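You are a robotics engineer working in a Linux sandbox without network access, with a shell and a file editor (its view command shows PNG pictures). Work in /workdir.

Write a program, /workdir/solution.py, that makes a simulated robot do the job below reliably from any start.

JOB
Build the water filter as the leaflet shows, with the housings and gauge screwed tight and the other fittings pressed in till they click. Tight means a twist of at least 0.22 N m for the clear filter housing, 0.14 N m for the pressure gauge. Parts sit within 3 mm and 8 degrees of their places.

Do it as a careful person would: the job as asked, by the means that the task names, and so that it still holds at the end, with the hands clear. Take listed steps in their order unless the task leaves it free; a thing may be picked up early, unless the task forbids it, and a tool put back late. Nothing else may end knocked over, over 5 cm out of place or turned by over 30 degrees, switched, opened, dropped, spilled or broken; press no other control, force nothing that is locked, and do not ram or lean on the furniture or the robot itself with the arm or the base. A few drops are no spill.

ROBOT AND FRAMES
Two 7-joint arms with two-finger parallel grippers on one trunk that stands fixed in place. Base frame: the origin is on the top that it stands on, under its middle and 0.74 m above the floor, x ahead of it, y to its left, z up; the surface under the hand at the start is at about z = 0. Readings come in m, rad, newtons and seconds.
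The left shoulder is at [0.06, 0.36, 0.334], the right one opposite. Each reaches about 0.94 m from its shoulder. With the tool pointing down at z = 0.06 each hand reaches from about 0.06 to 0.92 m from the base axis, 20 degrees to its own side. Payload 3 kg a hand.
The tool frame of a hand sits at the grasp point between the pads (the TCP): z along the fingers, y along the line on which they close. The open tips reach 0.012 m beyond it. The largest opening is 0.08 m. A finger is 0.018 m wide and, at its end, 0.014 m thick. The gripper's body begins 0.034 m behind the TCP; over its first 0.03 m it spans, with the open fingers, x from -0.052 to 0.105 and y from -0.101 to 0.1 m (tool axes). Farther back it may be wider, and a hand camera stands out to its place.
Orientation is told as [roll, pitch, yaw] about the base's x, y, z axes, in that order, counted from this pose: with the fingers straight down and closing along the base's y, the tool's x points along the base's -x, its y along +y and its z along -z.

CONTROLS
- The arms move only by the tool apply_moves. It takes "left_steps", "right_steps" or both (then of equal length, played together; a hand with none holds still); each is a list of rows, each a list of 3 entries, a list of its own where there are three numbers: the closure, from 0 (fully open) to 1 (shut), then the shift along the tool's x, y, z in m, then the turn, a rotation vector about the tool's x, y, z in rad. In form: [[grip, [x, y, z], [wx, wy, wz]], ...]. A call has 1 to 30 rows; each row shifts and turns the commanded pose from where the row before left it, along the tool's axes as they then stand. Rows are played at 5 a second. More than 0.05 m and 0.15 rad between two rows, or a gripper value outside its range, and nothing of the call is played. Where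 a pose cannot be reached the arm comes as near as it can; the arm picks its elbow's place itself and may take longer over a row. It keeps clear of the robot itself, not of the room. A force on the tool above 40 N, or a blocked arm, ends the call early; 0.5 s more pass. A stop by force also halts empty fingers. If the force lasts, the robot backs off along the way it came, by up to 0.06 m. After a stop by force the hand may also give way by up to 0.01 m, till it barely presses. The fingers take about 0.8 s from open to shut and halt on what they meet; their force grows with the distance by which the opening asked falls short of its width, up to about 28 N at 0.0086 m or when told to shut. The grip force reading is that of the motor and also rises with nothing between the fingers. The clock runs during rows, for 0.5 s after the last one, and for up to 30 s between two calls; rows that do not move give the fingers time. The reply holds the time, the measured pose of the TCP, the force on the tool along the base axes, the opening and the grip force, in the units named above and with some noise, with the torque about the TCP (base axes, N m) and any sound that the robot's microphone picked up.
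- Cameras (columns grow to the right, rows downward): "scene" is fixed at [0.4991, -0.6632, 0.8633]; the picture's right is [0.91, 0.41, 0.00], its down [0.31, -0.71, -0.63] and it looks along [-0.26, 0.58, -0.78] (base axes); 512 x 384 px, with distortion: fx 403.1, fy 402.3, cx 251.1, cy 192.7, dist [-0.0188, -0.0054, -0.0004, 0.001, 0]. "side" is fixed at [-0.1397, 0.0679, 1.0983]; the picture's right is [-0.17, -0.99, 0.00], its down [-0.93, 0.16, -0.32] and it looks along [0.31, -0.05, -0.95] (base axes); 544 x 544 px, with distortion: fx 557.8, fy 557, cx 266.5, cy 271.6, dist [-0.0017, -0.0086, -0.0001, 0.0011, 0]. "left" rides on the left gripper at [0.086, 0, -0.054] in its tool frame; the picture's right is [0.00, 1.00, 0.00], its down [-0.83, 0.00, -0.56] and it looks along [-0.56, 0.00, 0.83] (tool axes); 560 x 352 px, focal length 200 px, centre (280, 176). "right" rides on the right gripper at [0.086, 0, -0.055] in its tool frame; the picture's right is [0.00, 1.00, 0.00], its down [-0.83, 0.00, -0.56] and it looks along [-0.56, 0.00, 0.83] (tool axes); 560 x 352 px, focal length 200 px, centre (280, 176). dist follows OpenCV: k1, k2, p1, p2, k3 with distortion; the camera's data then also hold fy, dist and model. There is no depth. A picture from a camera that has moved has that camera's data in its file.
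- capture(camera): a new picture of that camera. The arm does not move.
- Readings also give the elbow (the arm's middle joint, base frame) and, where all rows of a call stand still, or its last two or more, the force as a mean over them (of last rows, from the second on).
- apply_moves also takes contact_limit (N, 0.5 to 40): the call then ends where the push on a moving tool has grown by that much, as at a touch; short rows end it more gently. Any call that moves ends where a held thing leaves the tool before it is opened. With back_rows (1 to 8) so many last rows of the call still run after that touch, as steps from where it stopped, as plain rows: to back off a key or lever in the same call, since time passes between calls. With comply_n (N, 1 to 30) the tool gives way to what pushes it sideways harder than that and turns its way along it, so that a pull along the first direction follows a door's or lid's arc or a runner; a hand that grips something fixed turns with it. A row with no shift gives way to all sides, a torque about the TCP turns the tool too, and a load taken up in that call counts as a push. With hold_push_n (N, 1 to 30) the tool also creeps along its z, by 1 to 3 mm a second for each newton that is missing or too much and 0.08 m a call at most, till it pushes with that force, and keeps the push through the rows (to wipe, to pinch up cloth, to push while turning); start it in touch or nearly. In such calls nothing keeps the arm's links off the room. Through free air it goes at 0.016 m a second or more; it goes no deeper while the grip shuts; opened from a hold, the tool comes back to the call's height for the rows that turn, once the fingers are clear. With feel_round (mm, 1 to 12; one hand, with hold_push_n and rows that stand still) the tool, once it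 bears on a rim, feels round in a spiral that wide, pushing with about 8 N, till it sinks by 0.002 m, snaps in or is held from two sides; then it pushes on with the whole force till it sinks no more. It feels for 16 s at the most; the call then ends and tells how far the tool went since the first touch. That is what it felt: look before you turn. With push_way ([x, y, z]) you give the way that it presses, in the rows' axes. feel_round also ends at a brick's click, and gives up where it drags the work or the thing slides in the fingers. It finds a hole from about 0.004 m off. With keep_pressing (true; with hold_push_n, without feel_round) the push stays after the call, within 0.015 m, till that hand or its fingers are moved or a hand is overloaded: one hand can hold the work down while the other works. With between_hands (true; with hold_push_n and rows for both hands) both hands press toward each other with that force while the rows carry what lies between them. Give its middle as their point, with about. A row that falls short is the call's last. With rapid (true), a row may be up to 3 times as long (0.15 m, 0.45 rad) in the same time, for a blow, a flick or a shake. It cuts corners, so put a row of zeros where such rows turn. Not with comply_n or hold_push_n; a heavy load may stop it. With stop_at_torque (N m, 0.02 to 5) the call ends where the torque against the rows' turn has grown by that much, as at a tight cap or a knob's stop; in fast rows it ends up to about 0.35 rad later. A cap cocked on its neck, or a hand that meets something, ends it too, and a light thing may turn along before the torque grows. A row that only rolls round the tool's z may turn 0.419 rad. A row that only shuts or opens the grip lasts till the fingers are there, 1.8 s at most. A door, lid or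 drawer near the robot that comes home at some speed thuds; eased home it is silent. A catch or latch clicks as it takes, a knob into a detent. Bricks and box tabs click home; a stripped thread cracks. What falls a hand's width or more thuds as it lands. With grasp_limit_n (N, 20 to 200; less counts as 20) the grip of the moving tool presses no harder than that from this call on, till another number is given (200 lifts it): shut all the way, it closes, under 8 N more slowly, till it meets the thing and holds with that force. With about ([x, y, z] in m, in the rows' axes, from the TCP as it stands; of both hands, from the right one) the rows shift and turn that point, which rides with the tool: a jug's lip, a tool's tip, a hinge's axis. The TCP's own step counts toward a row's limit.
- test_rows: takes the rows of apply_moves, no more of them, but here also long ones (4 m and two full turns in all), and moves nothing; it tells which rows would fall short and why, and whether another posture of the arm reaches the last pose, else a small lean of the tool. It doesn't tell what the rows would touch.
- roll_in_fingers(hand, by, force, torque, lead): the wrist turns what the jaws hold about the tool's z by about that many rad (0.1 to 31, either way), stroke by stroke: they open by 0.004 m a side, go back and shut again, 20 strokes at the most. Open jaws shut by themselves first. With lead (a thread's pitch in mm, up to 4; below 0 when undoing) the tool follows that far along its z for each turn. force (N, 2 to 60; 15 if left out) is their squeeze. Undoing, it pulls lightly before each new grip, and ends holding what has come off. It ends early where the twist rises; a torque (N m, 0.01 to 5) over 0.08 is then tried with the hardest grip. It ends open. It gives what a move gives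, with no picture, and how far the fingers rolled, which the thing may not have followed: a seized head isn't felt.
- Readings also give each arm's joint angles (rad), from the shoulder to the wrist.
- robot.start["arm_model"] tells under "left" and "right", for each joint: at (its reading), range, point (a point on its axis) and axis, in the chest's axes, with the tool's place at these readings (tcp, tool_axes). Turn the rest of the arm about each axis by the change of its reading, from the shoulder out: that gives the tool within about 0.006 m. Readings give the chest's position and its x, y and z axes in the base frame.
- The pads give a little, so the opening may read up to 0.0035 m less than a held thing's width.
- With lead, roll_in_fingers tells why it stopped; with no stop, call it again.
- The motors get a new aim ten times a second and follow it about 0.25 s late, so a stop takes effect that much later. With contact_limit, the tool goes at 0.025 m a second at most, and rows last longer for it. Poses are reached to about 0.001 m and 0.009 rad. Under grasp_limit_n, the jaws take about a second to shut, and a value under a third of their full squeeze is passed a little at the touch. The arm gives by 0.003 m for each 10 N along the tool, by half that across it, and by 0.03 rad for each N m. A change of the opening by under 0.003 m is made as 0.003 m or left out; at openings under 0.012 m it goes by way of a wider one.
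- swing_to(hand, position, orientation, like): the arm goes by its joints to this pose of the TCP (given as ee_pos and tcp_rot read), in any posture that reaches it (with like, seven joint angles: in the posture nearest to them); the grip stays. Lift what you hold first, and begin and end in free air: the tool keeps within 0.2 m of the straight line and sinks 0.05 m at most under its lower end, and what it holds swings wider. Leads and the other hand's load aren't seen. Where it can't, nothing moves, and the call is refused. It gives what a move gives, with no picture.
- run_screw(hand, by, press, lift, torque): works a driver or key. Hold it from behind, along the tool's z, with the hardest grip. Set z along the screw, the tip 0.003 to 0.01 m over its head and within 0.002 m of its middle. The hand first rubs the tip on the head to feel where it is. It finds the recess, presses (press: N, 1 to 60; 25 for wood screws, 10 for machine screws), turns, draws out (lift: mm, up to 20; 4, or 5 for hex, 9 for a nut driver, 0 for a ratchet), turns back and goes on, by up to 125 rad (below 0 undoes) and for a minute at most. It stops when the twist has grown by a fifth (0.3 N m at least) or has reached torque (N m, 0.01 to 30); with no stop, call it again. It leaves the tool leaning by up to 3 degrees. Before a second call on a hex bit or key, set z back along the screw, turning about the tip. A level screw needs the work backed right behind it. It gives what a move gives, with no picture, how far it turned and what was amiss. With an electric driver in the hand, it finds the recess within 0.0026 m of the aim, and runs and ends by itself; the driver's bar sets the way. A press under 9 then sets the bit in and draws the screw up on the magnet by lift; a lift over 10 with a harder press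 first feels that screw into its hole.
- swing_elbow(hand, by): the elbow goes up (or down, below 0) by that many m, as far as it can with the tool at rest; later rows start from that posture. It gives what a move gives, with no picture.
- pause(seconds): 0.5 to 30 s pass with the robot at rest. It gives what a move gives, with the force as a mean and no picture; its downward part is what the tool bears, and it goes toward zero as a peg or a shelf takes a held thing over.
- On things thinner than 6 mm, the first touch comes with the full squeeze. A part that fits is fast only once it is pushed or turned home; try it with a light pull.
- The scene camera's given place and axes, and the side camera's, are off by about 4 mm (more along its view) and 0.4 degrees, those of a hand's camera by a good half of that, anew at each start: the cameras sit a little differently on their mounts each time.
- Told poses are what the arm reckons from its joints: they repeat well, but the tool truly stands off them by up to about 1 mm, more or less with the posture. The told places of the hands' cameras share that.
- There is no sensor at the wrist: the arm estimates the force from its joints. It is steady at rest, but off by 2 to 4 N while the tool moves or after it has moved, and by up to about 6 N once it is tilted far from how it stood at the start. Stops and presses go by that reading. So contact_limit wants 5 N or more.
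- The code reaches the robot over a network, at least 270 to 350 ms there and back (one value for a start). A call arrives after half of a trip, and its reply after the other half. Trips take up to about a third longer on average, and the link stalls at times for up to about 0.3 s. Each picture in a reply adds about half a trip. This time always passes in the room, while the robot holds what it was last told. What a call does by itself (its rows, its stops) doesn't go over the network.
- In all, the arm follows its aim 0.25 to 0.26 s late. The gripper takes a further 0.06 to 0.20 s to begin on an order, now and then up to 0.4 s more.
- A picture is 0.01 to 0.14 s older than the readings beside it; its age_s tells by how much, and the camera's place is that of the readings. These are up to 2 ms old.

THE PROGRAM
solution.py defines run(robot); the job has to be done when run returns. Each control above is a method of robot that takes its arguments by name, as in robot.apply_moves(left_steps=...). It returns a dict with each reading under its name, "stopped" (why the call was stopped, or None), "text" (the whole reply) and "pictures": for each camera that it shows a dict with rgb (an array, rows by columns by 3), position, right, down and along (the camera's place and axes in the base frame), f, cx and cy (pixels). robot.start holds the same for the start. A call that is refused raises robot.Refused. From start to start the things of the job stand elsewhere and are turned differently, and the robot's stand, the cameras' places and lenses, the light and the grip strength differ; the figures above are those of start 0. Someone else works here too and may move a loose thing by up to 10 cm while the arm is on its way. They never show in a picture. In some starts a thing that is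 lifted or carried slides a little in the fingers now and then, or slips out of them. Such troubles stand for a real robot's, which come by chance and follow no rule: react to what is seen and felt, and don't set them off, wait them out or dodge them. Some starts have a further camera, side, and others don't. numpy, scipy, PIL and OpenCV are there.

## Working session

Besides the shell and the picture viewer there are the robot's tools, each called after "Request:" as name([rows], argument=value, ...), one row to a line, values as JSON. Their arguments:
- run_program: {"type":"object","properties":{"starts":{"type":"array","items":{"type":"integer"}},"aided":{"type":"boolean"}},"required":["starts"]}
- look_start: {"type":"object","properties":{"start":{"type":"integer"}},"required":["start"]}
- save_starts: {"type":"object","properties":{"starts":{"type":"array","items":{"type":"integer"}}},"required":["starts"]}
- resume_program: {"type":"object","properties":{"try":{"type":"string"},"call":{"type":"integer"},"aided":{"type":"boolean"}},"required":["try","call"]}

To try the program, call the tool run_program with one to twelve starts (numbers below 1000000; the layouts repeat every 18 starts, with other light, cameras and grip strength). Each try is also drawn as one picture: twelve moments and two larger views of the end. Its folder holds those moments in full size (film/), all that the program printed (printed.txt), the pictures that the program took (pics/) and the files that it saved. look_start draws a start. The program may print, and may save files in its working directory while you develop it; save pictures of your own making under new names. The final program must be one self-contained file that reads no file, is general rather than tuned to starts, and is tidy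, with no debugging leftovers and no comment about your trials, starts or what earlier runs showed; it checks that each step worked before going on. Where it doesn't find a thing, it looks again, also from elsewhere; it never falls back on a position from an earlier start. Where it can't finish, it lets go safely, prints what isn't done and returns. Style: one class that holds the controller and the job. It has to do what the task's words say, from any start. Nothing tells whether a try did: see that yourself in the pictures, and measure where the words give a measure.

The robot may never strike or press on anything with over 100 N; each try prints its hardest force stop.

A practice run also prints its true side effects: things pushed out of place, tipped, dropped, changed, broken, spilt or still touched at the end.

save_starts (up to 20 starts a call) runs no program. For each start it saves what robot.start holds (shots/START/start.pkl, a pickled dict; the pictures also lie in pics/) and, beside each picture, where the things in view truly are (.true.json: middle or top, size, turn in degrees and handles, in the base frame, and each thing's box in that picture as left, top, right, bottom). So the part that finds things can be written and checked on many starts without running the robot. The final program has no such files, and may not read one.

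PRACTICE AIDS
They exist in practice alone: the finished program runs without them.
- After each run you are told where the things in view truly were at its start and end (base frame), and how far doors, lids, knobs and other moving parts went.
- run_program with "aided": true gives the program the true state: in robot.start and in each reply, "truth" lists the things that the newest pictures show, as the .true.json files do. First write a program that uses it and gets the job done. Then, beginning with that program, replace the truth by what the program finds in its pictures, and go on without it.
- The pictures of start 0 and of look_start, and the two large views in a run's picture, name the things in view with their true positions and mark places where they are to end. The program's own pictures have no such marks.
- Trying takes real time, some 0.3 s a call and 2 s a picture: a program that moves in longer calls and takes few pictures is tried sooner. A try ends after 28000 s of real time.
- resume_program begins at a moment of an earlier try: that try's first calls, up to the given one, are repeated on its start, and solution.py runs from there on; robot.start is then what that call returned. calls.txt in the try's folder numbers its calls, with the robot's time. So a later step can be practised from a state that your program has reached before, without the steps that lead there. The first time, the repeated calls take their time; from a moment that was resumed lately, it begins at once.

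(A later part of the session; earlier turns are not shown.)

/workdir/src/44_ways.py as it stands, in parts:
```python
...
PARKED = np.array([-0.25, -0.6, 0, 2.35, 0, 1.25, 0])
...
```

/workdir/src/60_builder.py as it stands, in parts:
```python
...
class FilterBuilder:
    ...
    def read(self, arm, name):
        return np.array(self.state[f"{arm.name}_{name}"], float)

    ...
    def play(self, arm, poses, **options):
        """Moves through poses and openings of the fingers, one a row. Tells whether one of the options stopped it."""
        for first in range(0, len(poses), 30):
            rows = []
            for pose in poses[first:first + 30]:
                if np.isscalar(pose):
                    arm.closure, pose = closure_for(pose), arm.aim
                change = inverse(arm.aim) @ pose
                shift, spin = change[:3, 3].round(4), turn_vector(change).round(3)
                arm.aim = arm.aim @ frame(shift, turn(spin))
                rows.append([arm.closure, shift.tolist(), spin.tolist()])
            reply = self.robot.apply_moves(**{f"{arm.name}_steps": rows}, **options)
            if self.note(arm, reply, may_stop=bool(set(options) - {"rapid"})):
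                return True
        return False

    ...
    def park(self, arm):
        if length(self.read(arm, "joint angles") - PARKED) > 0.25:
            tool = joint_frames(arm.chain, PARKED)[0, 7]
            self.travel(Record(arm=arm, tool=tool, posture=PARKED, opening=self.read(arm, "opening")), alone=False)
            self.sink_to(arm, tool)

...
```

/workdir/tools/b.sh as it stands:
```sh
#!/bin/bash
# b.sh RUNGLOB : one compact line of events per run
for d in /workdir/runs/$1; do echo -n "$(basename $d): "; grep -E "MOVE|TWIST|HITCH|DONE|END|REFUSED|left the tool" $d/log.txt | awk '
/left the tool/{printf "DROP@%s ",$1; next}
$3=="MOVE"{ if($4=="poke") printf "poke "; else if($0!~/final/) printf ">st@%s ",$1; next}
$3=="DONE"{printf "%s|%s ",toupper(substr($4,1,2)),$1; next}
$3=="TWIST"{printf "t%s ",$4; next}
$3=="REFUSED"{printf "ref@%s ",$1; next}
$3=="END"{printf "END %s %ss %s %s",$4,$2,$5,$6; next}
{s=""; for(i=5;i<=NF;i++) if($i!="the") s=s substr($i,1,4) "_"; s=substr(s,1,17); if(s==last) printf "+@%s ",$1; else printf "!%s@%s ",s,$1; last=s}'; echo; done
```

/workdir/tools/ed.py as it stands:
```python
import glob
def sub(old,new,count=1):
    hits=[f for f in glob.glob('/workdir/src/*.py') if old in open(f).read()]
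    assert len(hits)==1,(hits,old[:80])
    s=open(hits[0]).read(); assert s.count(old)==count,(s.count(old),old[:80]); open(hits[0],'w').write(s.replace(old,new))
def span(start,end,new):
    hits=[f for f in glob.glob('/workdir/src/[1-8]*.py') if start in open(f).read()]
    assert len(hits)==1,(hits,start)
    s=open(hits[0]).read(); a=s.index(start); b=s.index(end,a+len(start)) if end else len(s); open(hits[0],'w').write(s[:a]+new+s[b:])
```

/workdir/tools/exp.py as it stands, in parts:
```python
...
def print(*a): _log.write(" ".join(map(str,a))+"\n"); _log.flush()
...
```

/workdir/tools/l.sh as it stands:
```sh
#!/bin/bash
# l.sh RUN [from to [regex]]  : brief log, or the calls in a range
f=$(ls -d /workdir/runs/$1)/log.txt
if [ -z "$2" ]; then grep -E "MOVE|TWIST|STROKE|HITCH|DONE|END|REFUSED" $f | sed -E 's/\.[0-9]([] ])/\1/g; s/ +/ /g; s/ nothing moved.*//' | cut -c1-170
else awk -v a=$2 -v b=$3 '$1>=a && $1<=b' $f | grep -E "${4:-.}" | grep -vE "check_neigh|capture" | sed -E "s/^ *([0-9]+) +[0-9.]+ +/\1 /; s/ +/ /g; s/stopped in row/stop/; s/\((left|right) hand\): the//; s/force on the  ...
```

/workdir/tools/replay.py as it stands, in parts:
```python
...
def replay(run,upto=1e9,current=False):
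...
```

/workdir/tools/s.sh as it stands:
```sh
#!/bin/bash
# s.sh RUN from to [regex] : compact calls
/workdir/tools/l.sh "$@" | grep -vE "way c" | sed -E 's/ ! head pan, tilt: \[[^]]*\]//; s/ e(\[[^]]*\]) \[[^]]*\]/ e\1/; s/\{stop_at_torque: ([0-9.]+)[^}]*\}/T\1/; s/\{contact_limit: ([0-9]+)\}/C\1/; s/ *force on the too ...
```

```bash
cd /workdir; sed -n 520,720p src/60_builder.py; cat src/90_dev.py; cat tools/build.sh
```

```text
            raise RuntimeError("there is no room to press the ring down")
        arm = stance.arm
        self.come_to_poke(stance)
        tool = self.track(self.base, self.look(arm)) @ stance.tool
        self.glide(arm, shifted(tool, 0.003 * Z))
        self.glide(arm, shifted(tool, -0.013 * Z), 0.0015, contact_limit=24)
        self.glide(arm, shifted(tool, 0.05 * Z), 0.02)
        self.check_seat(arm, ring, step)

    def nudge(self, part, limit):
        """Pushes a part a little with the fingertips to where it is easier to take, if that costs under the limit."""
        scene, rest, hull = self.scene(), self.scene(part), probes(part.kind).hull
        pushes = list(plan_pushes(scene, part))
        for push in pushes:
            moved = make_thing(part.kind, push.result)
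            maps, end = relief(rest.things + [moved]), shifted(push.tool, push.result[:3, 3] - part.pose[:3, 3])
            push.cost = hardship(rest, moved) + 0.2 * (push.cost + hand_costs(maps, maps, end[None], SHUT)[0][0])
            before, after = (room_round(rest.things, carry(thing.pose, hull) + 0.004 * Z) for thing in (part, moved))
            if after.min() < min(before.min(), 0.002) - 0.0005:
                push.cost = np.inf
        push = min(pushes, key=lambda push: push.cost, default=Record(cost=np.inf))
        if push.cost < limit:
            arm, error = push.arm, RuntimeError(f"there is no room to push the {part.kind}")
            self.come_to_poke(push)
            if self.lower(arm, push.tool, 0.03) < 0.002:
                self.glide(arm, shifted(arm.aim, push.shift), 0.004, contact_limit=12)
                part.pose, error = push.result, self.lose(part)
            back = shifted(arm.aim, -0.012 * unit(push.shift))
            self.play(arm, between(arm.aim, back) + between(back, shifted(back, 0.05 * Z), 0.02))
            arm.failures.append(push.tool)
            raise error

    def turned_since(self, arm, posture):
        """The angle by which the hand has turned clockwise since the arm had a posture."""
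        tools = joint_frames(arm.chain, joint_line(posture, self.read(arm, "joint angles"), 0.3))[:, 7]
        return -np.sum(wrap(np.diff(np.arctan2(tools[:, 1, 1], tools[:, 0, 1]))))

    def turn_on(self, step, stroke):
        """Turns a gripped part by one stroke. If it stops on the way, lets go and gives the twist that it stood."""
        arm, axis, start = stroke.arm, step.part.pose[:3, 3], self.read(stroke.arm, "joint angles")
        lead = (HEIGHTS[step.kind][1] - HEIGHTS[step.kind][2]) * MM / THREAD_RUN
        pose, stopped = shifted(self.tool(arm), -0.001 * Z), False
        try:
            free = min(stroke.sweep, THREAD_RUN - 0.5 - step.run)
            if free > 0.1:
                poses = helix(pose, axis, -free, lead * free, stroke.pace)
                stopped, pose = self.play(arm, poses, stop_at_torque=0.8, rapid=stroke.rapid), arm.aim
            rest = stroke.sweep - self.turned_since(arm, start)
            if rest > 0.1:
                stopped = self.play(arm, helix(pose, axis, -rest, lead * rest, 0.06), stop_at_torque=0.5)
        finally:
            step.run += self.turned_since(arm, start)
            self.move_to(step.part, step.part.pose)
        if not stopped:
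            return 0
        self.play(arm, [turned(arm.aim, turn(-PROOF_TURN[step.kind] * Z), axis)] * 3)
        twist = self.read(arm, "moment")[2]
        self.set_fingers(arm, stroke.opening)
        return twist - self.read(arm, "moment")[2]

    def screw(self, step):
        """Turns a housing or the gauge down its thread, stroke by stroke, till the twist shows that it is tight."""
        part = step.part
        for thorough in (False, True):
            stroke = plan_stroke(self.scene(part, thorough=thorough), part.kind, self.seat(step, 2))
            if stroke.cost < 30:
                break
        if stroke.cost == np.inf:
            raise RuntimeError(f"there is no room to turn the {part.kind}")
        arm, stroke.tool = stroke.arm, part.pose @ inverse(self.seat(step, 2)) @ stroke.tool
        stroke.rapid, stroke.pace = (True, 0.3) if stroke.tool[2, 2] < -0.99 else (False, 0.135)
        self.approach(part, stroke)
        start = self.read(arm, "joint angles")
        for _ in range(3 + int((max(THREAD_RUN - step.run, 0) + 3) / stroke.sweep)):
            self.close_on(part, stroke)
            if self.turn_on(step, stroke) > TIGHT_TWIST[part.kind] + 0.15:
                step.stops += 1
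                step.done = step.run > 0.95 * THREAD_RUN or step.stops == 3
                break
            sink = arm.aim[2, 3] - (part.pose @ stroke.grip.pose)[2, 3]
            lifted = shifted(arm.aim, 0.003 * Z)
            back = helix(lifted, part.pose[:3, 3], self.turned_since(arm, start), sink, stroke.pace)
            self.play(arm, [stroke.opening, lifted, *back, *[shifted(back[-1], -0.003 * Z)] * 2, 0], rapid=stroke.rapid)
        if not step.done:
            self.lose(part)
            raise self.failure(arm, f"the {part.kind} does not get tight at the end of its thread")

    # ............................................................ the job

    def plan(self, part, goal, depth, detour, thorough):
        for arm in self.arms:
            if arm.part is part:
                held = {(arm.name, HELD): Record(arm=arm, grip=arm.grip, number=HELD, cost=0)}
                return plan_move(self.scene(arms=[arm], thorough=thorough), part, goal, depth, detour + 3, held)
        return plan_move(self.scene(part, thorough=thorough), part, goal, depth, detour)

    def clearing_move(self, part):
        """The move that puts aside the neighbour which is most in the hand's way at a part, if one is."""
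        def ease(*without):
            return hardship(self.scene(part, *without, thorough=True), part)

        near = [thing for thing in self.loose_parts(*HOLDS) if 0 < length(middle_of(thing) - middle_of(part)) < 0.25]
        worst = min(near, key=ease, default=None)
        return self.plan(worst, None, 0, 0, False) if worst and ease(worst) < ease() - 8 else Record(cost=np.inf)

    def choose_move(self, step, detour):
        """The easiest next move of a fitting part toward a step's seat, or failing that to somewhere else."""
        seat, depth = self.seat(step, 1), (HEIGHTS[step.kind][0] - HEIGHTS[step.kind][1]) * MM
        held = [arm.part for arm in self.arms if arm.part]
        goals = [(seat, False, 12), (seat, True, np.inf)] + [(shifted(seat, 0.005 * Z), True, np.inf)] * (not depth)
        for goal, thorough, enough in goals * (self.tries_in_hand < 6) + [(None, True, np.inf)]:
            best = min((self.plan(part, goal if part.kind == step.kind else None, depth, detour, thorough)
                        for part in held or self.loose_parts(step.kind)), key=lambda move: move.cost)
            if best.cost < enough:
                break
        if not held and (best.cost == np.inf or best.take.cost > 25):
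            clearing = self.clearing_move(best.part)
            if clearing.cost < 20:
                return clearing
            self.nudge(best.part, best.cost)
        if held and (best.cost == np.inf or self.tries_in_hand > 8):
            self.set_down_here(next(arm for arm in self.arms if arm.part))
            raise self.lose(held[0])
        if best.cost == np.inf:
            raise LookupError(f"there is no way to get the {step.kind} to its place")
        return best

    def advance(self, step, attempt):
        """Does the next thing that a step needs."""
        if not self.base:
            self.survey(attempt)
        while self.missing:
            self.find_again(self.missing[0])
        middle = carry(self.seat(step, 2), SHAPES[step.kind].middle)
        part = min(self.loose_parts(step.kind), key=lambda part: length(middle_of(part) - middle), default=None)
        off = middle_of(part) - middle if part else np.ones(3)
        thread = (HEIGHTS[step.kind][1] - HEIGHTS[step.kind][2]) * MM * (step.kind in TIGHT_TWIST)
        if step.part:
            self.screw(step)
        elif length(off - np.clip(off[2], 0, thread) * Z) < 0.003 and step.kind not in PUSH_FITS:
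            if thread and abs(off[2] - thread * (1 - step.run / THREAD_RUN)) > 0.0025:
                step.run = THREAD_RUN * np.clip(0.85 - off[2] / thread, 0, 0.85)
            step.part, step.done, part.pose = part, not thread, self.seated_pose(step)
        elif length(off[:2]) < 0.007 and step.kind == "ring":
            self.push_ring_down(part, step)
        else:
            self.tries_in_hand = self.tries_in_hand + 1 if any(arm.part for arm in self.arms) else 0
            step.run, move = 0.0, self.choose_move(step, 2 + 2 * attempt)
            if not move.take.arm.part:
                self.take(move.part, move.take)
            self.put(move.put, step)

    def complete(self, step):
        hitch = None
        for attempt in range(30):
            try:
                self.advance(step, attempt)
            except (RuntimeError, self.robot.Refused) as error:
                hitch = error
            if step.done:
                return
        raise LookupError(hitch or f"the {step.kind} does not get to its place")

    def stand_clear(self, arm):
        """Sets down whatever a hand still holds and takes the arm away."""
        for attempt in range(4):
            try:
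                if arm.part:
                    move = self.plan(arm.part, None, 0, 0, True)
                    if move.cost < np.inf and attempt < 2:
                        self.put(move.put, None)
                    else:
                        self.set_down_here(arm)
                return self.park(arm)
            except (RuntimeError, self.robot.Refused) as error:
                print(f"The {arm.name} arm is not clear yet: {error}.")

    def run(self):
        try:
            for step in self.steps:
                self.complete(step)
        except LookupError as reason:
            print(f"Not done: {', '.join(step.kind for step in self.steps if not step.done)} ({reason}).")
        for arm in self.arms:
            self.stand_clear(arm)


def run(robot):
    FilterBuilder(robot).run()


# ---- development hooks
import pickle as _pk, time as _tm, traceback as _tb, os as _os
np.set_printoptions(suppress=True, linewidth=220, precision=1)
_D = Record(log=None, truth=[], calls=0, replies=None, time=0, depth=0, b=None, t0=_tm.time())
_KNOWN = ('head pan', 'time', 'left_', 'right_', 'chest', 'left joints allow', 'right joints allow', 'stops so far')
def _log(*a):
    _D.log.write(f"{_D.calls:4d} {_D.time:6.1f} " + " ".join(map(str, a)) + "\n"); _D.log.flush()
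def _mm(v): return "[" + " ".join(f"{x*1000:.1f}" for x in v) + "]"
def _true(kind, pose):
    name = {'grey board': 'grey parts', 'blue board': 'blue parts'}.get(kind[:10], kind); kind = kind.replace(' sockets', '')
    mid = carry(pose, SHAPES[kind].middle)
    c = [t for t in _D.truth if name in t['name']]
    if not c: return _mm(mid) + ' tilt%.1f' % (angle_between(pose[:3, 2], Z) / DEG)
    t = min(c, key=lambda t: length(t['centre'] - mid))
    return f"{_mm(mid)} err{_mm(mid - t['centre'])} tilt {angle_between(pose[:3,2],Z)/DEG:.1f}/{t['tilt']}" + (f" yaw {azimuth_of(pose[:3,0])/DEG:.1f}/{t['yaw']}" if kind not in ROUND else '')
class _Rec:
    def __init__(s, robot):
        s._r = robot; s.start = robot.start; s.Refused = robot.Refused
        s._save('start', {}, robot.start)
    def _save(s, name, k, r):
        if _D.replies:
            if isinstance(r, dict): r = {**r, 'pictures': {c: {**p, 'rgb': cv2.imencode('.png', p['rgb'])[1]} for c, p in (r.get('pictures') or {}).items()}}
            _pk.dump((name, k, r), _D.replies); _D.replies.flush()
    def __getattr__(s, name):
        def call(**k):
            _D.calls += 1
            try: r = getattr(s._r, name)(**k)
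            except s.Refused as e:
                s._save(name, k, str(e)); _log('REFUSED', name, str(e)[:150], k if name == 'swing_to' else ''); raise
            s._save(name, k, r)
            if name == 'capture': _D.truth = r.get('truth') or []; _log('  . capture', k['camera']); return r
            _D.time = r['time']; h = k.get('hand') or ('left' if 'left_steps' in k else 'right')
            arm = _D.b.arms[h == 'right']; T = frame(r[h + '_ee_pos'], Rotation.from_euler('xyz', r[h + '_tcp_rot']).as_matrix() @ DOWN)
            extra = [l[:150] for l in r['text'].split('\n') if not l.startswith(_KNOWN)]
            _log('  .', h[0], 'swing' if name == 'swing_to' else len(k[h + '_steps']), {a: b for a, b in k.items() if not isinstance(b, (list, str))} or '', _mm(T[:3, 3]), 'e' + _mm(T[:3, 3] - arm.aim[:3, 3]), _mm(turn_vector(T[:3, :3] @ arm.aim[:3, :3].T)),
                 'F', r[h + '_contact_force'], 'Mz', r[h + '_moment'][2], 'op %.1f' % (r[h + '_opening'] * 1000), 'dq%.2f' % length(np.subtract(r[h + '_joint angles'], k['like'])) if 'like' in k else '', *(['!'] + extra if extra else []))
            return r
        return call
def _wrap(owner, name, before=None, after=None):
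    f = owner[name] if isinstance(owner, dict) else getattr(owner, name)
    def g(*a, **k):
        if before: before(*a, **k)
        try: r = f(*a, **k)
        except Exception as e:
            if not getattr(e, 'told', 0): e.told = 1; _log('HITCH', type(e).__name__, e, '' if type(e) in (RuntimeError, LookupError) else _tb.format_exc())
            raise
        if after: after(r, *a, **k)
        return r
    owner.__setitem__(name, g) if isinstance(owner, dict) else setattr(owner, name, g)
def _st(s): return f"{s.arm.name} {_mm(s.tool[:3,3])} tilt{angle_between(s.tool[:3,2],-Z)/DEG:.0f} op{s.opening*1000:.0f} c{s.cost:.1f}" if hasattr(s, 'tool') else 'held'
import sys as _sys
_G = globals()
_wrap(_G, 'refit', after=lambda t, kind, pose, *a, **k: _sys._getframe(2).f_code.co_name not in ('fitted', '<genexpr>', 'refit_ring') and _log('    fit', _sys._getframe(2 + (_sys._getframe(2).f_code.co_name == 'refit_near')).f_code.co_name, kind, 's%.2f f%.2f' % (t.score, t.fit), 'd' + _mm(middle_of(t) - carry(pose, t.shape.middle)), _true(kind, t.pose)))
_wrap(_G, 'refit_held', before=lambda kind, g, v, *a: _log('    prior', kind, _true(kind, v.tool @ inverse(g.first))), after=lambda t, kind, *a: _log('    held', kind, 's%.2f f%.2f' % (t.score, t.fit), _true(kind, t.pose)))
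_wrap(_G, 'refit_ring', after=lambda r, *a: _log('    ringfit down %.2f hung %.2f m%.2f' % (r[0].score, r[1].score, max(r[0].match, r[1].match)), _true('ring', r[0].pose)))
_wrap(_G, 'search', after=lambda t, kind, *a, **k: _log('  search', kind, t and 's%.2f f%.2f ' % (t.score, t.fit) + _true(kind, t.pose)))
_wrap(_G, 'plan_way', after=lambda w, *a: _log('  way c%.1f' % w.cost, [round(r.tool[2, 3] * 1000) for r in getattr(w, 'rungs', [])]))
_wrap(_G, 'plan_stroke', after=lambda s, sc, kind, p: _log('STROKE', kind, s.cost < 1e9 and _st(s) + ' sweep%.0f' % (s.sweep / DEG)))
_wrap(FilterBuilder, 'choose_move', after=lambda m, *a: _log('MOVE', m.part.kind, _st(m.take), '->', _st(m.put), 'final' * m.put.final, 'w%.0f z%.0f gc%.1f' % (m.put.grip.width * 1000, m.put.grip.pose[2,3] * 1000, m.put.grip.cost), 'cpu%.0f real%.0f' % (_tm.process_time(), _tm.time() - _D.t0)))
_wrap(FilterBuilder, 'advance', after=lambda r, b, step, n: step.done and _log('DONE', step.kind, 'run%.2f' % (step.run / 2 / math.pi) if step.run else ''))
def _peek(b, arm, *names):
    b.robot.capture(camera=arm.name); _log('    TRUE', [(t['name'].split()[-1], _mm(t['centre']), t['yaw'], t['tilt']) for t in _D.truth if any(n in t['name'] for n in names) and length((t['centre'] - b.tool(arm)[:3, 3])[:2]) < (0.2 if 'base' in t['name'] else .07)])
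_wrap(FilterBuilder, 'come_to_poke', before=lambda b, s: _log('MOVE poke', _st(s), *([_mm(s.shift), _mm(s.result[:3, 3])] if hasattr(s, 'shift') else [])))
_wrap(FilterBuilder, 'survey'); _wrap(FilterBuilder, 'park')
_wrap(FilterBuilder, 'turn_on', after=lambda r, b, step, s: r and _log('TWIST %.2f run%.2f' % (r, step.run / 2 / math.pi)))
def run(robot, record=True):
    _D.log = open('log.txt' if record else '/tmp/replay.txt', 'w'); _D.replies = record and open('replies.pkl', 'wb')
    _D.b = FilterBuilder(_Rec(robot))
    if 'DEV_SETUP' in _G: DEV_SETUP(_D.b)
    try: _D.b.run()
    except SystemExit: pass
    finally: _log('END', sum(s.done for s in _D.b.steps), 'cpu%.0f real%.0f' % (_tm.process_time(), _tm.time() - _D.t0))
#!/bin/bash
# build.sh [final]
cd /workdir
if [ "$1" = final ]; then cat src/[1-6]*.py > solution.py; else cat src/[1-9]*.py > solution.py; fi
python -m py_compile solution.py && wc -l solution.py
```

```bash
cd /workdir/tools; cat > /tmp/a.py <<'E'
from ed import *
sub('posture=PARKED, opening=self.read(arm, "opening")), alone=False)','posture=PARKED, opening=0.08 * (1 - arm.closure)), alone=False)')
sub('if np.isscalar(pose):','if np.ndim(pose) == 0:')
E
python < /tmp/a.py; ./build.sh; grep -n "opening" ../src/4*.py | head -40
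```

```text
2351 solution.py
../src/42_plan.py:64:def finger_points(opening):
../src/42_plan.py:65:    return FINGER_POINTS + FINGER_SIDES * (opening / 2 - MM)
../src/42_plan.py:80:    openings, live = np.zeros(len(tools)), np.isfinite(costs)
../src/42_plan.py:91:    openings[live] = widths[np.argmin(tries, 0)]
../src/42_plan.py:92:    return costs, openings
../src/42_plan.py:245:        costs, openings = hand_costs(scene.maps, scene.maps if number == HELD else own, drawn_back, grip)
../src/42_plan.py:248:        stances += [Record(grip=grip, number=number, part=poses[k], tool=tools[k], opening=openings[k], cost=costs[k])
../src/44_ways.py:8:        room, openings = hand_costs(scene.maps, own, tools, grip)
../src/44_ways.py:19:                    best = Record(arm=arm, grip=grip, tool=tools[k], posture=first[k], opening=openings[k],
../src/44_ways.py:37:        stances.append(Record(arm=arm, tool=tools[k], posture=postures[k], cost=costs[k], opening=0))
../src/44_ways.py:73:        choices.append([Record(arm=arm, tool=tools[k], posture=postures[k], cost=costs[k], opening=0.08, eye=eyes[k][0])
```

```bash
cd /workdir; cat src/44_ways.py
```

```text
def plan_stroke(scene, kind, pose):
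    """The stance from which an upright round part is best turned clockwise, with the `sweep` of one stroke."""
    own, poses, best = relief([make_thing(kind, pose)], 2), alike_poses(kind, pose), Record(cost=np.inf)
    for grip in (Record(**{**vars(grip), "gaps": (5,)}) for grip in grips_of(kind) if grip.cost == 0):
        tools = poses @ grip.pose
        room, openings = hand_costs(scene.maps, own, tools, grip)
        for arm in scene.arms * bool(room.min() + 3 < best.cost):
            worst, first = reach_costs(arm.chain, tools, 0.05, scene.things, arm.idle_twin, scene.thorough)
            worst, postures = worst + room + failure_costs(arm, tools), first
            for count in range(1, 23):
                postures = follow(arm.chain, postures, np.roll(tools, count, 0))
                here = np.roll(room, count) + arm_costs(arm.chain, postures, scene.things, arm.idle_twin)
                worst = np.maximum(worst, here)
                postures[worst > best.cost] = np.nan
                k = worst.argmin()
                if worst[k] + 70 / count < best.cost:
                    best = Record(arm=arm, grip=grip, tool=tools[k], posture=first[k], opening=openings[k],
                                  sweep=count * 15 * DEG, cost=worst[k] + 70 / count)
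    return best


def plan_poke(scene, place, outward):
    """The easiest stance at which the shut fingertips come down on a place; a leaning edge points outward."""
    tools, stances = [], []
    for spin, lean in itertools.product(range(0, 360, 20), np.radians(range(-45, 46, 15))):
        if not lean or abs(spin % 180 - 90) < 45:
            axes = turn((azimuth_of(outward) + spin * DEG) * Z) @ turn(lean * Y) @ DOWN
            tools.append(frame(place - axes @ (-0.009 * np.sign(lean), 0, 0.012), axes))
    tools = np.array(tools)
    room = hand_costs(scene.maps, scene.maps, tools, SHUT)[0]
    for arm in scene.arms:
        costs, postures = reach_costs(arm.chain, tools, 0.05, scene.things, arm.idle_twin, True)
        costs += room + failure_costs(arm, tools) + 2 * length(arm.aim[:3, 3] - place)
        k = costs.argmin()
        stances.append(Record(arm=arm, tool=tools[k], posture=postures[k], cost=costs[k], opening=0))
    return min(stances, key=lambda stance: stance.cost)


def plan_pushes(scene, part, distance=0.036):
    """Stances from which the shut fingertips can push a part along, each with its `shift` and likely `result`."""
    middle = middle_of(part)
    hull = carry(part.pose, probes(part.kind).hull) - middle
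    height = hull[:, 2].min() + min(0.6 * np.ptp(hull[:, 2]), 0.018)
    for way in (level(azimuth_of(part.pose[:3, 2]) + k * math.pi / 4) for k in range(8)):
        place = middle + ((hull @ way).min() - 0.024) * way + height * Z
        stance = plan_poke(scene, place, way)
        if stance.cost < np.inf:
            tips = carry(stance.tool, FINGER_POINTS) - place
            stance.shift = (distance + 0.024 - (tips[tips[:, 2] < hull[:, 2].max() - height] @ way).max()) * way
            stance.result = shifted(part.pose, distance * way)
            yield stance


def lookout(eye, heading, dip):
    """The tool pose at which the hand's camera looks from a point along a heading, dipped by so many degrees."""
    axes = turn(heading * DEG * Z) @ turn((dip - 56) * DEG * Y) @ DOWN
    return frame(eye - axes @ CAMERA_PLACE, axes)


def lookouts(scene, place, dips):
    """Stances of the best placed arm from which its camera sees a place on the table."""
    eyes = [(0.28 * (math.sin(dip * DEG) * Z - math.cos(dip * DEG) * level(heading * DEG))
             + aside * level((heading + 90) * DEG) + (*place[:2], 0.03), heading, dip)
            for heading, dip, aside in itertools.product(range(0, 360, 30), dips, (-0.1, 0, 0.1))]
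    tools, choices = np.array([lookout(*eye) for eye in eyes]), []
    room = crowding(scene.maps, tools, np.vstack([HAND_POINTS, finger_points(0.08)]), [(10, np.inf)], lambda _: 0.02)
    hidden = [2 * np.any(room_round(scene.things, np.linspace(place, eye, 30)[2:]) < 0) for eye, _, _ in eyes]
    for arm in scene.arms:
        costs, postures = reach_costs(arm.chain, tools, 0, scene.things, arm.idle_twin)
        costs += room + hidden + failure_costs(arm, tools)
        choices.append([Record(arm=arm, tool=tools[k], posture=postures[k], cost=costs[k], opening=0.08, eye=eyes[k][0])
                        for k in np.flatnonzero(np.isfinite(costs))])
    return max(choices, key=lambda stances: sum(math.exp(-stance.cost) for stance in stances))


# ------------------------------------------------------------------- ways

PARKED = np.array([-0.25, -0.6, 0, 2.35, 0, 1.25, 0])
# What it costs that a way is tight at one of its ends; in between it may not be.
TIGHT = 40
WAY_MARGINS = ((0, np.inf), (3, TIGHT), (6, 6), (10, 3))


def ladder(chain, tool, posture, points, things, idle):
    """Rungs from a pose straight up, as far as the arm gets, each with the cost of leaving or arriving there."""
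    rungs, lowest = [], carry(tool, points)[:, 2].min()
    for height in 0.03 * np.arange(12):
        if height:
            posture = follow(chain, posture, shifted(tool, height * Z), 4)[0]
            if np.isnan(posture[0]) or arm_room(chain, posture, things, idle)[0] < -0.015:
                break
        cost = 10 * height + 60 * max(0, 0.135 - lowest - height)
        rungs.append(Record(tool=shifted(tool, height * Z), posture=posture, cost=cost))
    return rungs


def joint_line(start, end, step):
    return np.linspace(start, end, 2 + int(length(end - start) / step))


def plan_way(scene, chain, start, goal, points, idle, dice):
    """The way between two stances for a hand made of the points: up, by the joints to above the goal, and down."""
    def swing_cost(start, end, leaving=False):
        postures = joint_line(start, end, 0.04)
        tools = joint_frames(chain, postures)[:, 7]
        room = arm_room(chain, postures, scene.things, idle).min()
        costs = crowding(scene.maps, tools, points, WAY_MARGINS, lambda cells: 1.5 * CELL * cells)
        costs[:3] = costs[:3].clip(0, 2 * TIGHT if leaving else np.inf)
        costs[3:-3][costs[3:-3] > TIGHT] = np.inf
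        return costs.max() + (2 * math.exp(-room / 0.02) if room > -0.02 else np.inf) + length(end - start)

    ups, downs = (ladder(chain, end.tool, end.posture, points, scene.things, idle) for end in (start, goal))
    best = Record(cost=np.inf)
    for up, down in sorted(itertools.product(ups, downs), key=lambda pair: pair[0].cost + pair[1].cost):
        if up.cost + down.cost + length(up.posture - down.posture) + 0.5 < best.cost:
            way = Record(rungs=[up, down], cost=up.cost + down.cost + swing_cost(up.posture, down.posture, True))
            best = min(best, way, key=lambda way: way.cost)
    middle = (start.posture + goal.posture) / 2
    vias = [np.array([heading, lean, 0, 1.9 - 0.75 * lean, 0, 1.25, middle[6]])
            for heading, lean in itertools.product((-0.8, -0.25, 0.25, 0.8), (-0.6, -0.1))]
    vias += list(dice.normal(middle, 0.45, (80, 7)).clip(chain.low, chain.high - 0.1))
    for count, posture in enumerate(vias if best.cost > 9 + length(start.posture - goal.posture) else ()):
        if (count < 8 or best.cost > TIGHT) and swing_cost(posture, posture) < TIGHT:
            via = Record(posture=posture, tool=joint_frames(chain, posture)[0, 7])
            out = [up.cost + swing_cost(up.posture, posture, True) for up in ups]
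            back = [down.cost + swing_cost(down.posture, posture) for down in downs]
            way = Record(rungs=[ups[np.argmin(out)], via, downs[np.argmin(back)]], cost=min(out) + min(back) + 1)
            best = min(best, way, key=lambda way: way.cost)
    return best
```

```bash
cd /workdir/tools; cat replay.py; ls ../runs | tail -12; du -sh ../runs; df -h /workdir | tail -1; tail -n 3 ../runs/022_start1{08,38}/log.txt | cut -c1-200; ./b.sh "022_start138"
```

```text
"""replay.py RUN [src]: feeds a run's recorded replies to its solution (or to the current src); stops when calls differ"""
import sys,glob,pickle,cv2,numpy as np
class Done(BaseException): pass
def replies(run):
    import os; os.environ["START"]=run.split("start")[-1]
    d=glob.glob(f'/workdir/runs/{run}')[0]; out=[]
    with open(d+'/replies.pkl','rb') as f:
        try:
            while 1: out.append(pickle.load(f))
        except EOFError: pass
    return d,out
def dec(r): return {**r,'pictures':{c:{**p,'rgb':cv2.imdecode(p['rgb'],1)} for c,p in r['pictures'].items()}}
class Fake:
    class Refused(Exception): pass
    def __init__(s,R,upto=1e9): s.R=R; s.k=0; s.start=dec(R[0][2]); s.upto=upto
    def __getattr__(s,name):
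        def call(**k):
            s.k+=1
            if s.k>=len(s.R) or s.k>s.upto or s.R[s.k][0]!=name: raise Done(s.k)
            r=s.R[s.k][2]
            if isinstance(r,str): raise s.Refused(r)
            return dec(r)
        return call
def replay(run,upto=1e9,current=False):
    d,R=replies(run); G={'__name__':'sol'}
    if current:
        for f in sorted(glob.glob('/workdir/src/[1-9]*.py')): exec(compile(open(f).read(),f,'exec'),G)
    else: exec(compile(open(d+'/solution.py').read(),d+'/solution.py','exec'),G)
    try: G['run'](Fake(R,upto),False)
    except Done as e:
        tb=e.__traceback__; G['L']={}
        while tb: G['L'][tb.tb_frame.f_code.co_name]=tb.tb_frame.f_locals; tb=tb.tb_next
    return G
021_start119
021_start125
022_start108
022_start114
022_start126
022_start127
022_start133
022_start134
022_start138
022_start139
022_start140
022_start141
3.7G	../runs
/dev/vda        252G  5.3G   76G   7% /
==> ../runs/022_start108/log.txt <==
ValueError: matmul: Input operand 1 does not have enough dimensions (has 0, gufunc core with signature (n?,k),(k,m?)->(n?,m?) requires 1)

  52  101.1 END 1 cpu26 real177

==> ../runs/022_start138/log.txt <==
ValueError: matmul: Input operand 1 does not have enough dimensions (has 0, gufunc core with signature (n?,k),(k,m?)->(n?,m?) requires 1)

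 145  244.4 END 4 cpu32 real362
022_start138: poke RI|56 poke RI|86 RI|110 CR|127 DROP@137 !blac_slip_out_of_@137 !matm_Inpu_oper_1_@145 END 4 244.4s cpu32 real362
```

```bash
cd /workdir/tools; export OMP_NUM_THREADS=1; cat > /tmp/a.py <<'E'
from replay import *
G=replay('022_start108',current=True)
print(list(G['L']))
E
python < /tmp/a.py; tail -3 /tmp/replay.txt | cut -c1-200; ./s.sh 022_start138 127 145
```

```text
['replay', 'run', 'complete', 'g', 'advance', 'take', 'approach', 'travel', 'park', 'swing', 'call']
  52  101.1 MOVE ring right [162.4 259.6 30.4] tilt45 op14 c3.9 -> right [240.1 -13.9 70.2] tilt45 op10 c2.2 final w4 z15 gc4.5 cpu21 real21
  52  101.1   way c2.2 [200, 462]
  53  101.1 END 1 cpu21 real21
127 track base s0.96 f0.70 d[0.1 -0.2 -0.1] [322.6 -2.5 27.9] err[0.6 1.5 -1.1] tilt 0.0/0 yaw -175.8/-176.0
127 check_seat cream s1.19 f0.80 d[0.1 -0.3 0.6] [410.3 -20.4 83.5] err[0.3 0.6 0.5] tilt 0.3/0
127 DONE cream 
127 MOVE black right [379.8 -447.6 77.2] tilt30 op64 c1.1 -> right [324.4 -26.4 106.8] tilt30 op64 c0.6 final w40 z70 gc0.3 cpu31 real329
128 . r 1 [411.1 -19.7 174.1] op 64.5 
129 . r swing [379.8 -448.1 227.1] op 64.5 dq0.04
130 approach black s1.19 f0.85 d[-2.6 1.9 0.0] [377.1 -445.6 53.3] err[-2.9 0.4 -0.7] tilt 0.7/0
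131 . r 3 [377.1 -445.8 125.0] op 64.5 
132 approach black s1.14 f0.82 d[0.8 -0.1 0.0] [378.0 -445.8 53.3] err[-2.0 0.2 -0.7] tilt 0.2/0
133 . r 14 C8 [378.0 -445.8 77.0] op 64.5 
134 . r 1 [378.1 -445.8 77.2] op 39.7 
135 . r 3 [377.7 -445.4 101.6] op 39.7 
136 . r 3 [377.4 -446.2 221.3] op 39.7 
137 . r swing [395.9 -245.8 217.0] op 0.0 dq1.40 ! heard: thud stopped  held thing left the tool
137 HITCH black slipped out of the fingers 
138 . r 1 [396.6 -247.2 216.9] e[0.7 -1.4 -0.1] op 12.1 
139 . r 1 [396.6 -247.2 216.9] e[0.7 -1.4 -0.1] op 79.7 
140 . r 3 [397.3 -247.6 221.9] e[0.1 -1.8 0.3] op 79.7 
142 . r swing [495.5 -317.0 207.9] op 79.7 dq0.03
144 . r swing [466.0 -145.4 208.1] op 79.7 dq0.15
145 search black s1.02 f0.55 [465.1 -278.4 27.2] err[0.1 1.6 -0.8] tilt 90.9/91
145 MOVE black left [447.4 -275.6 28.1] tilt0 op64 c0.2 -> left [324.4 -26.4 100.9] tilt90 op64 c4.5 final w40 z64 gc0.3 cpu32 real362
145 HITCH ValueError matmul: Input operand 1 does not have enough dimensions (has 0, gufunc core with signature (n?,k),(k,m?)->(n?,m?) requires 1) Tra
145 END 4 cpu32 real362
```

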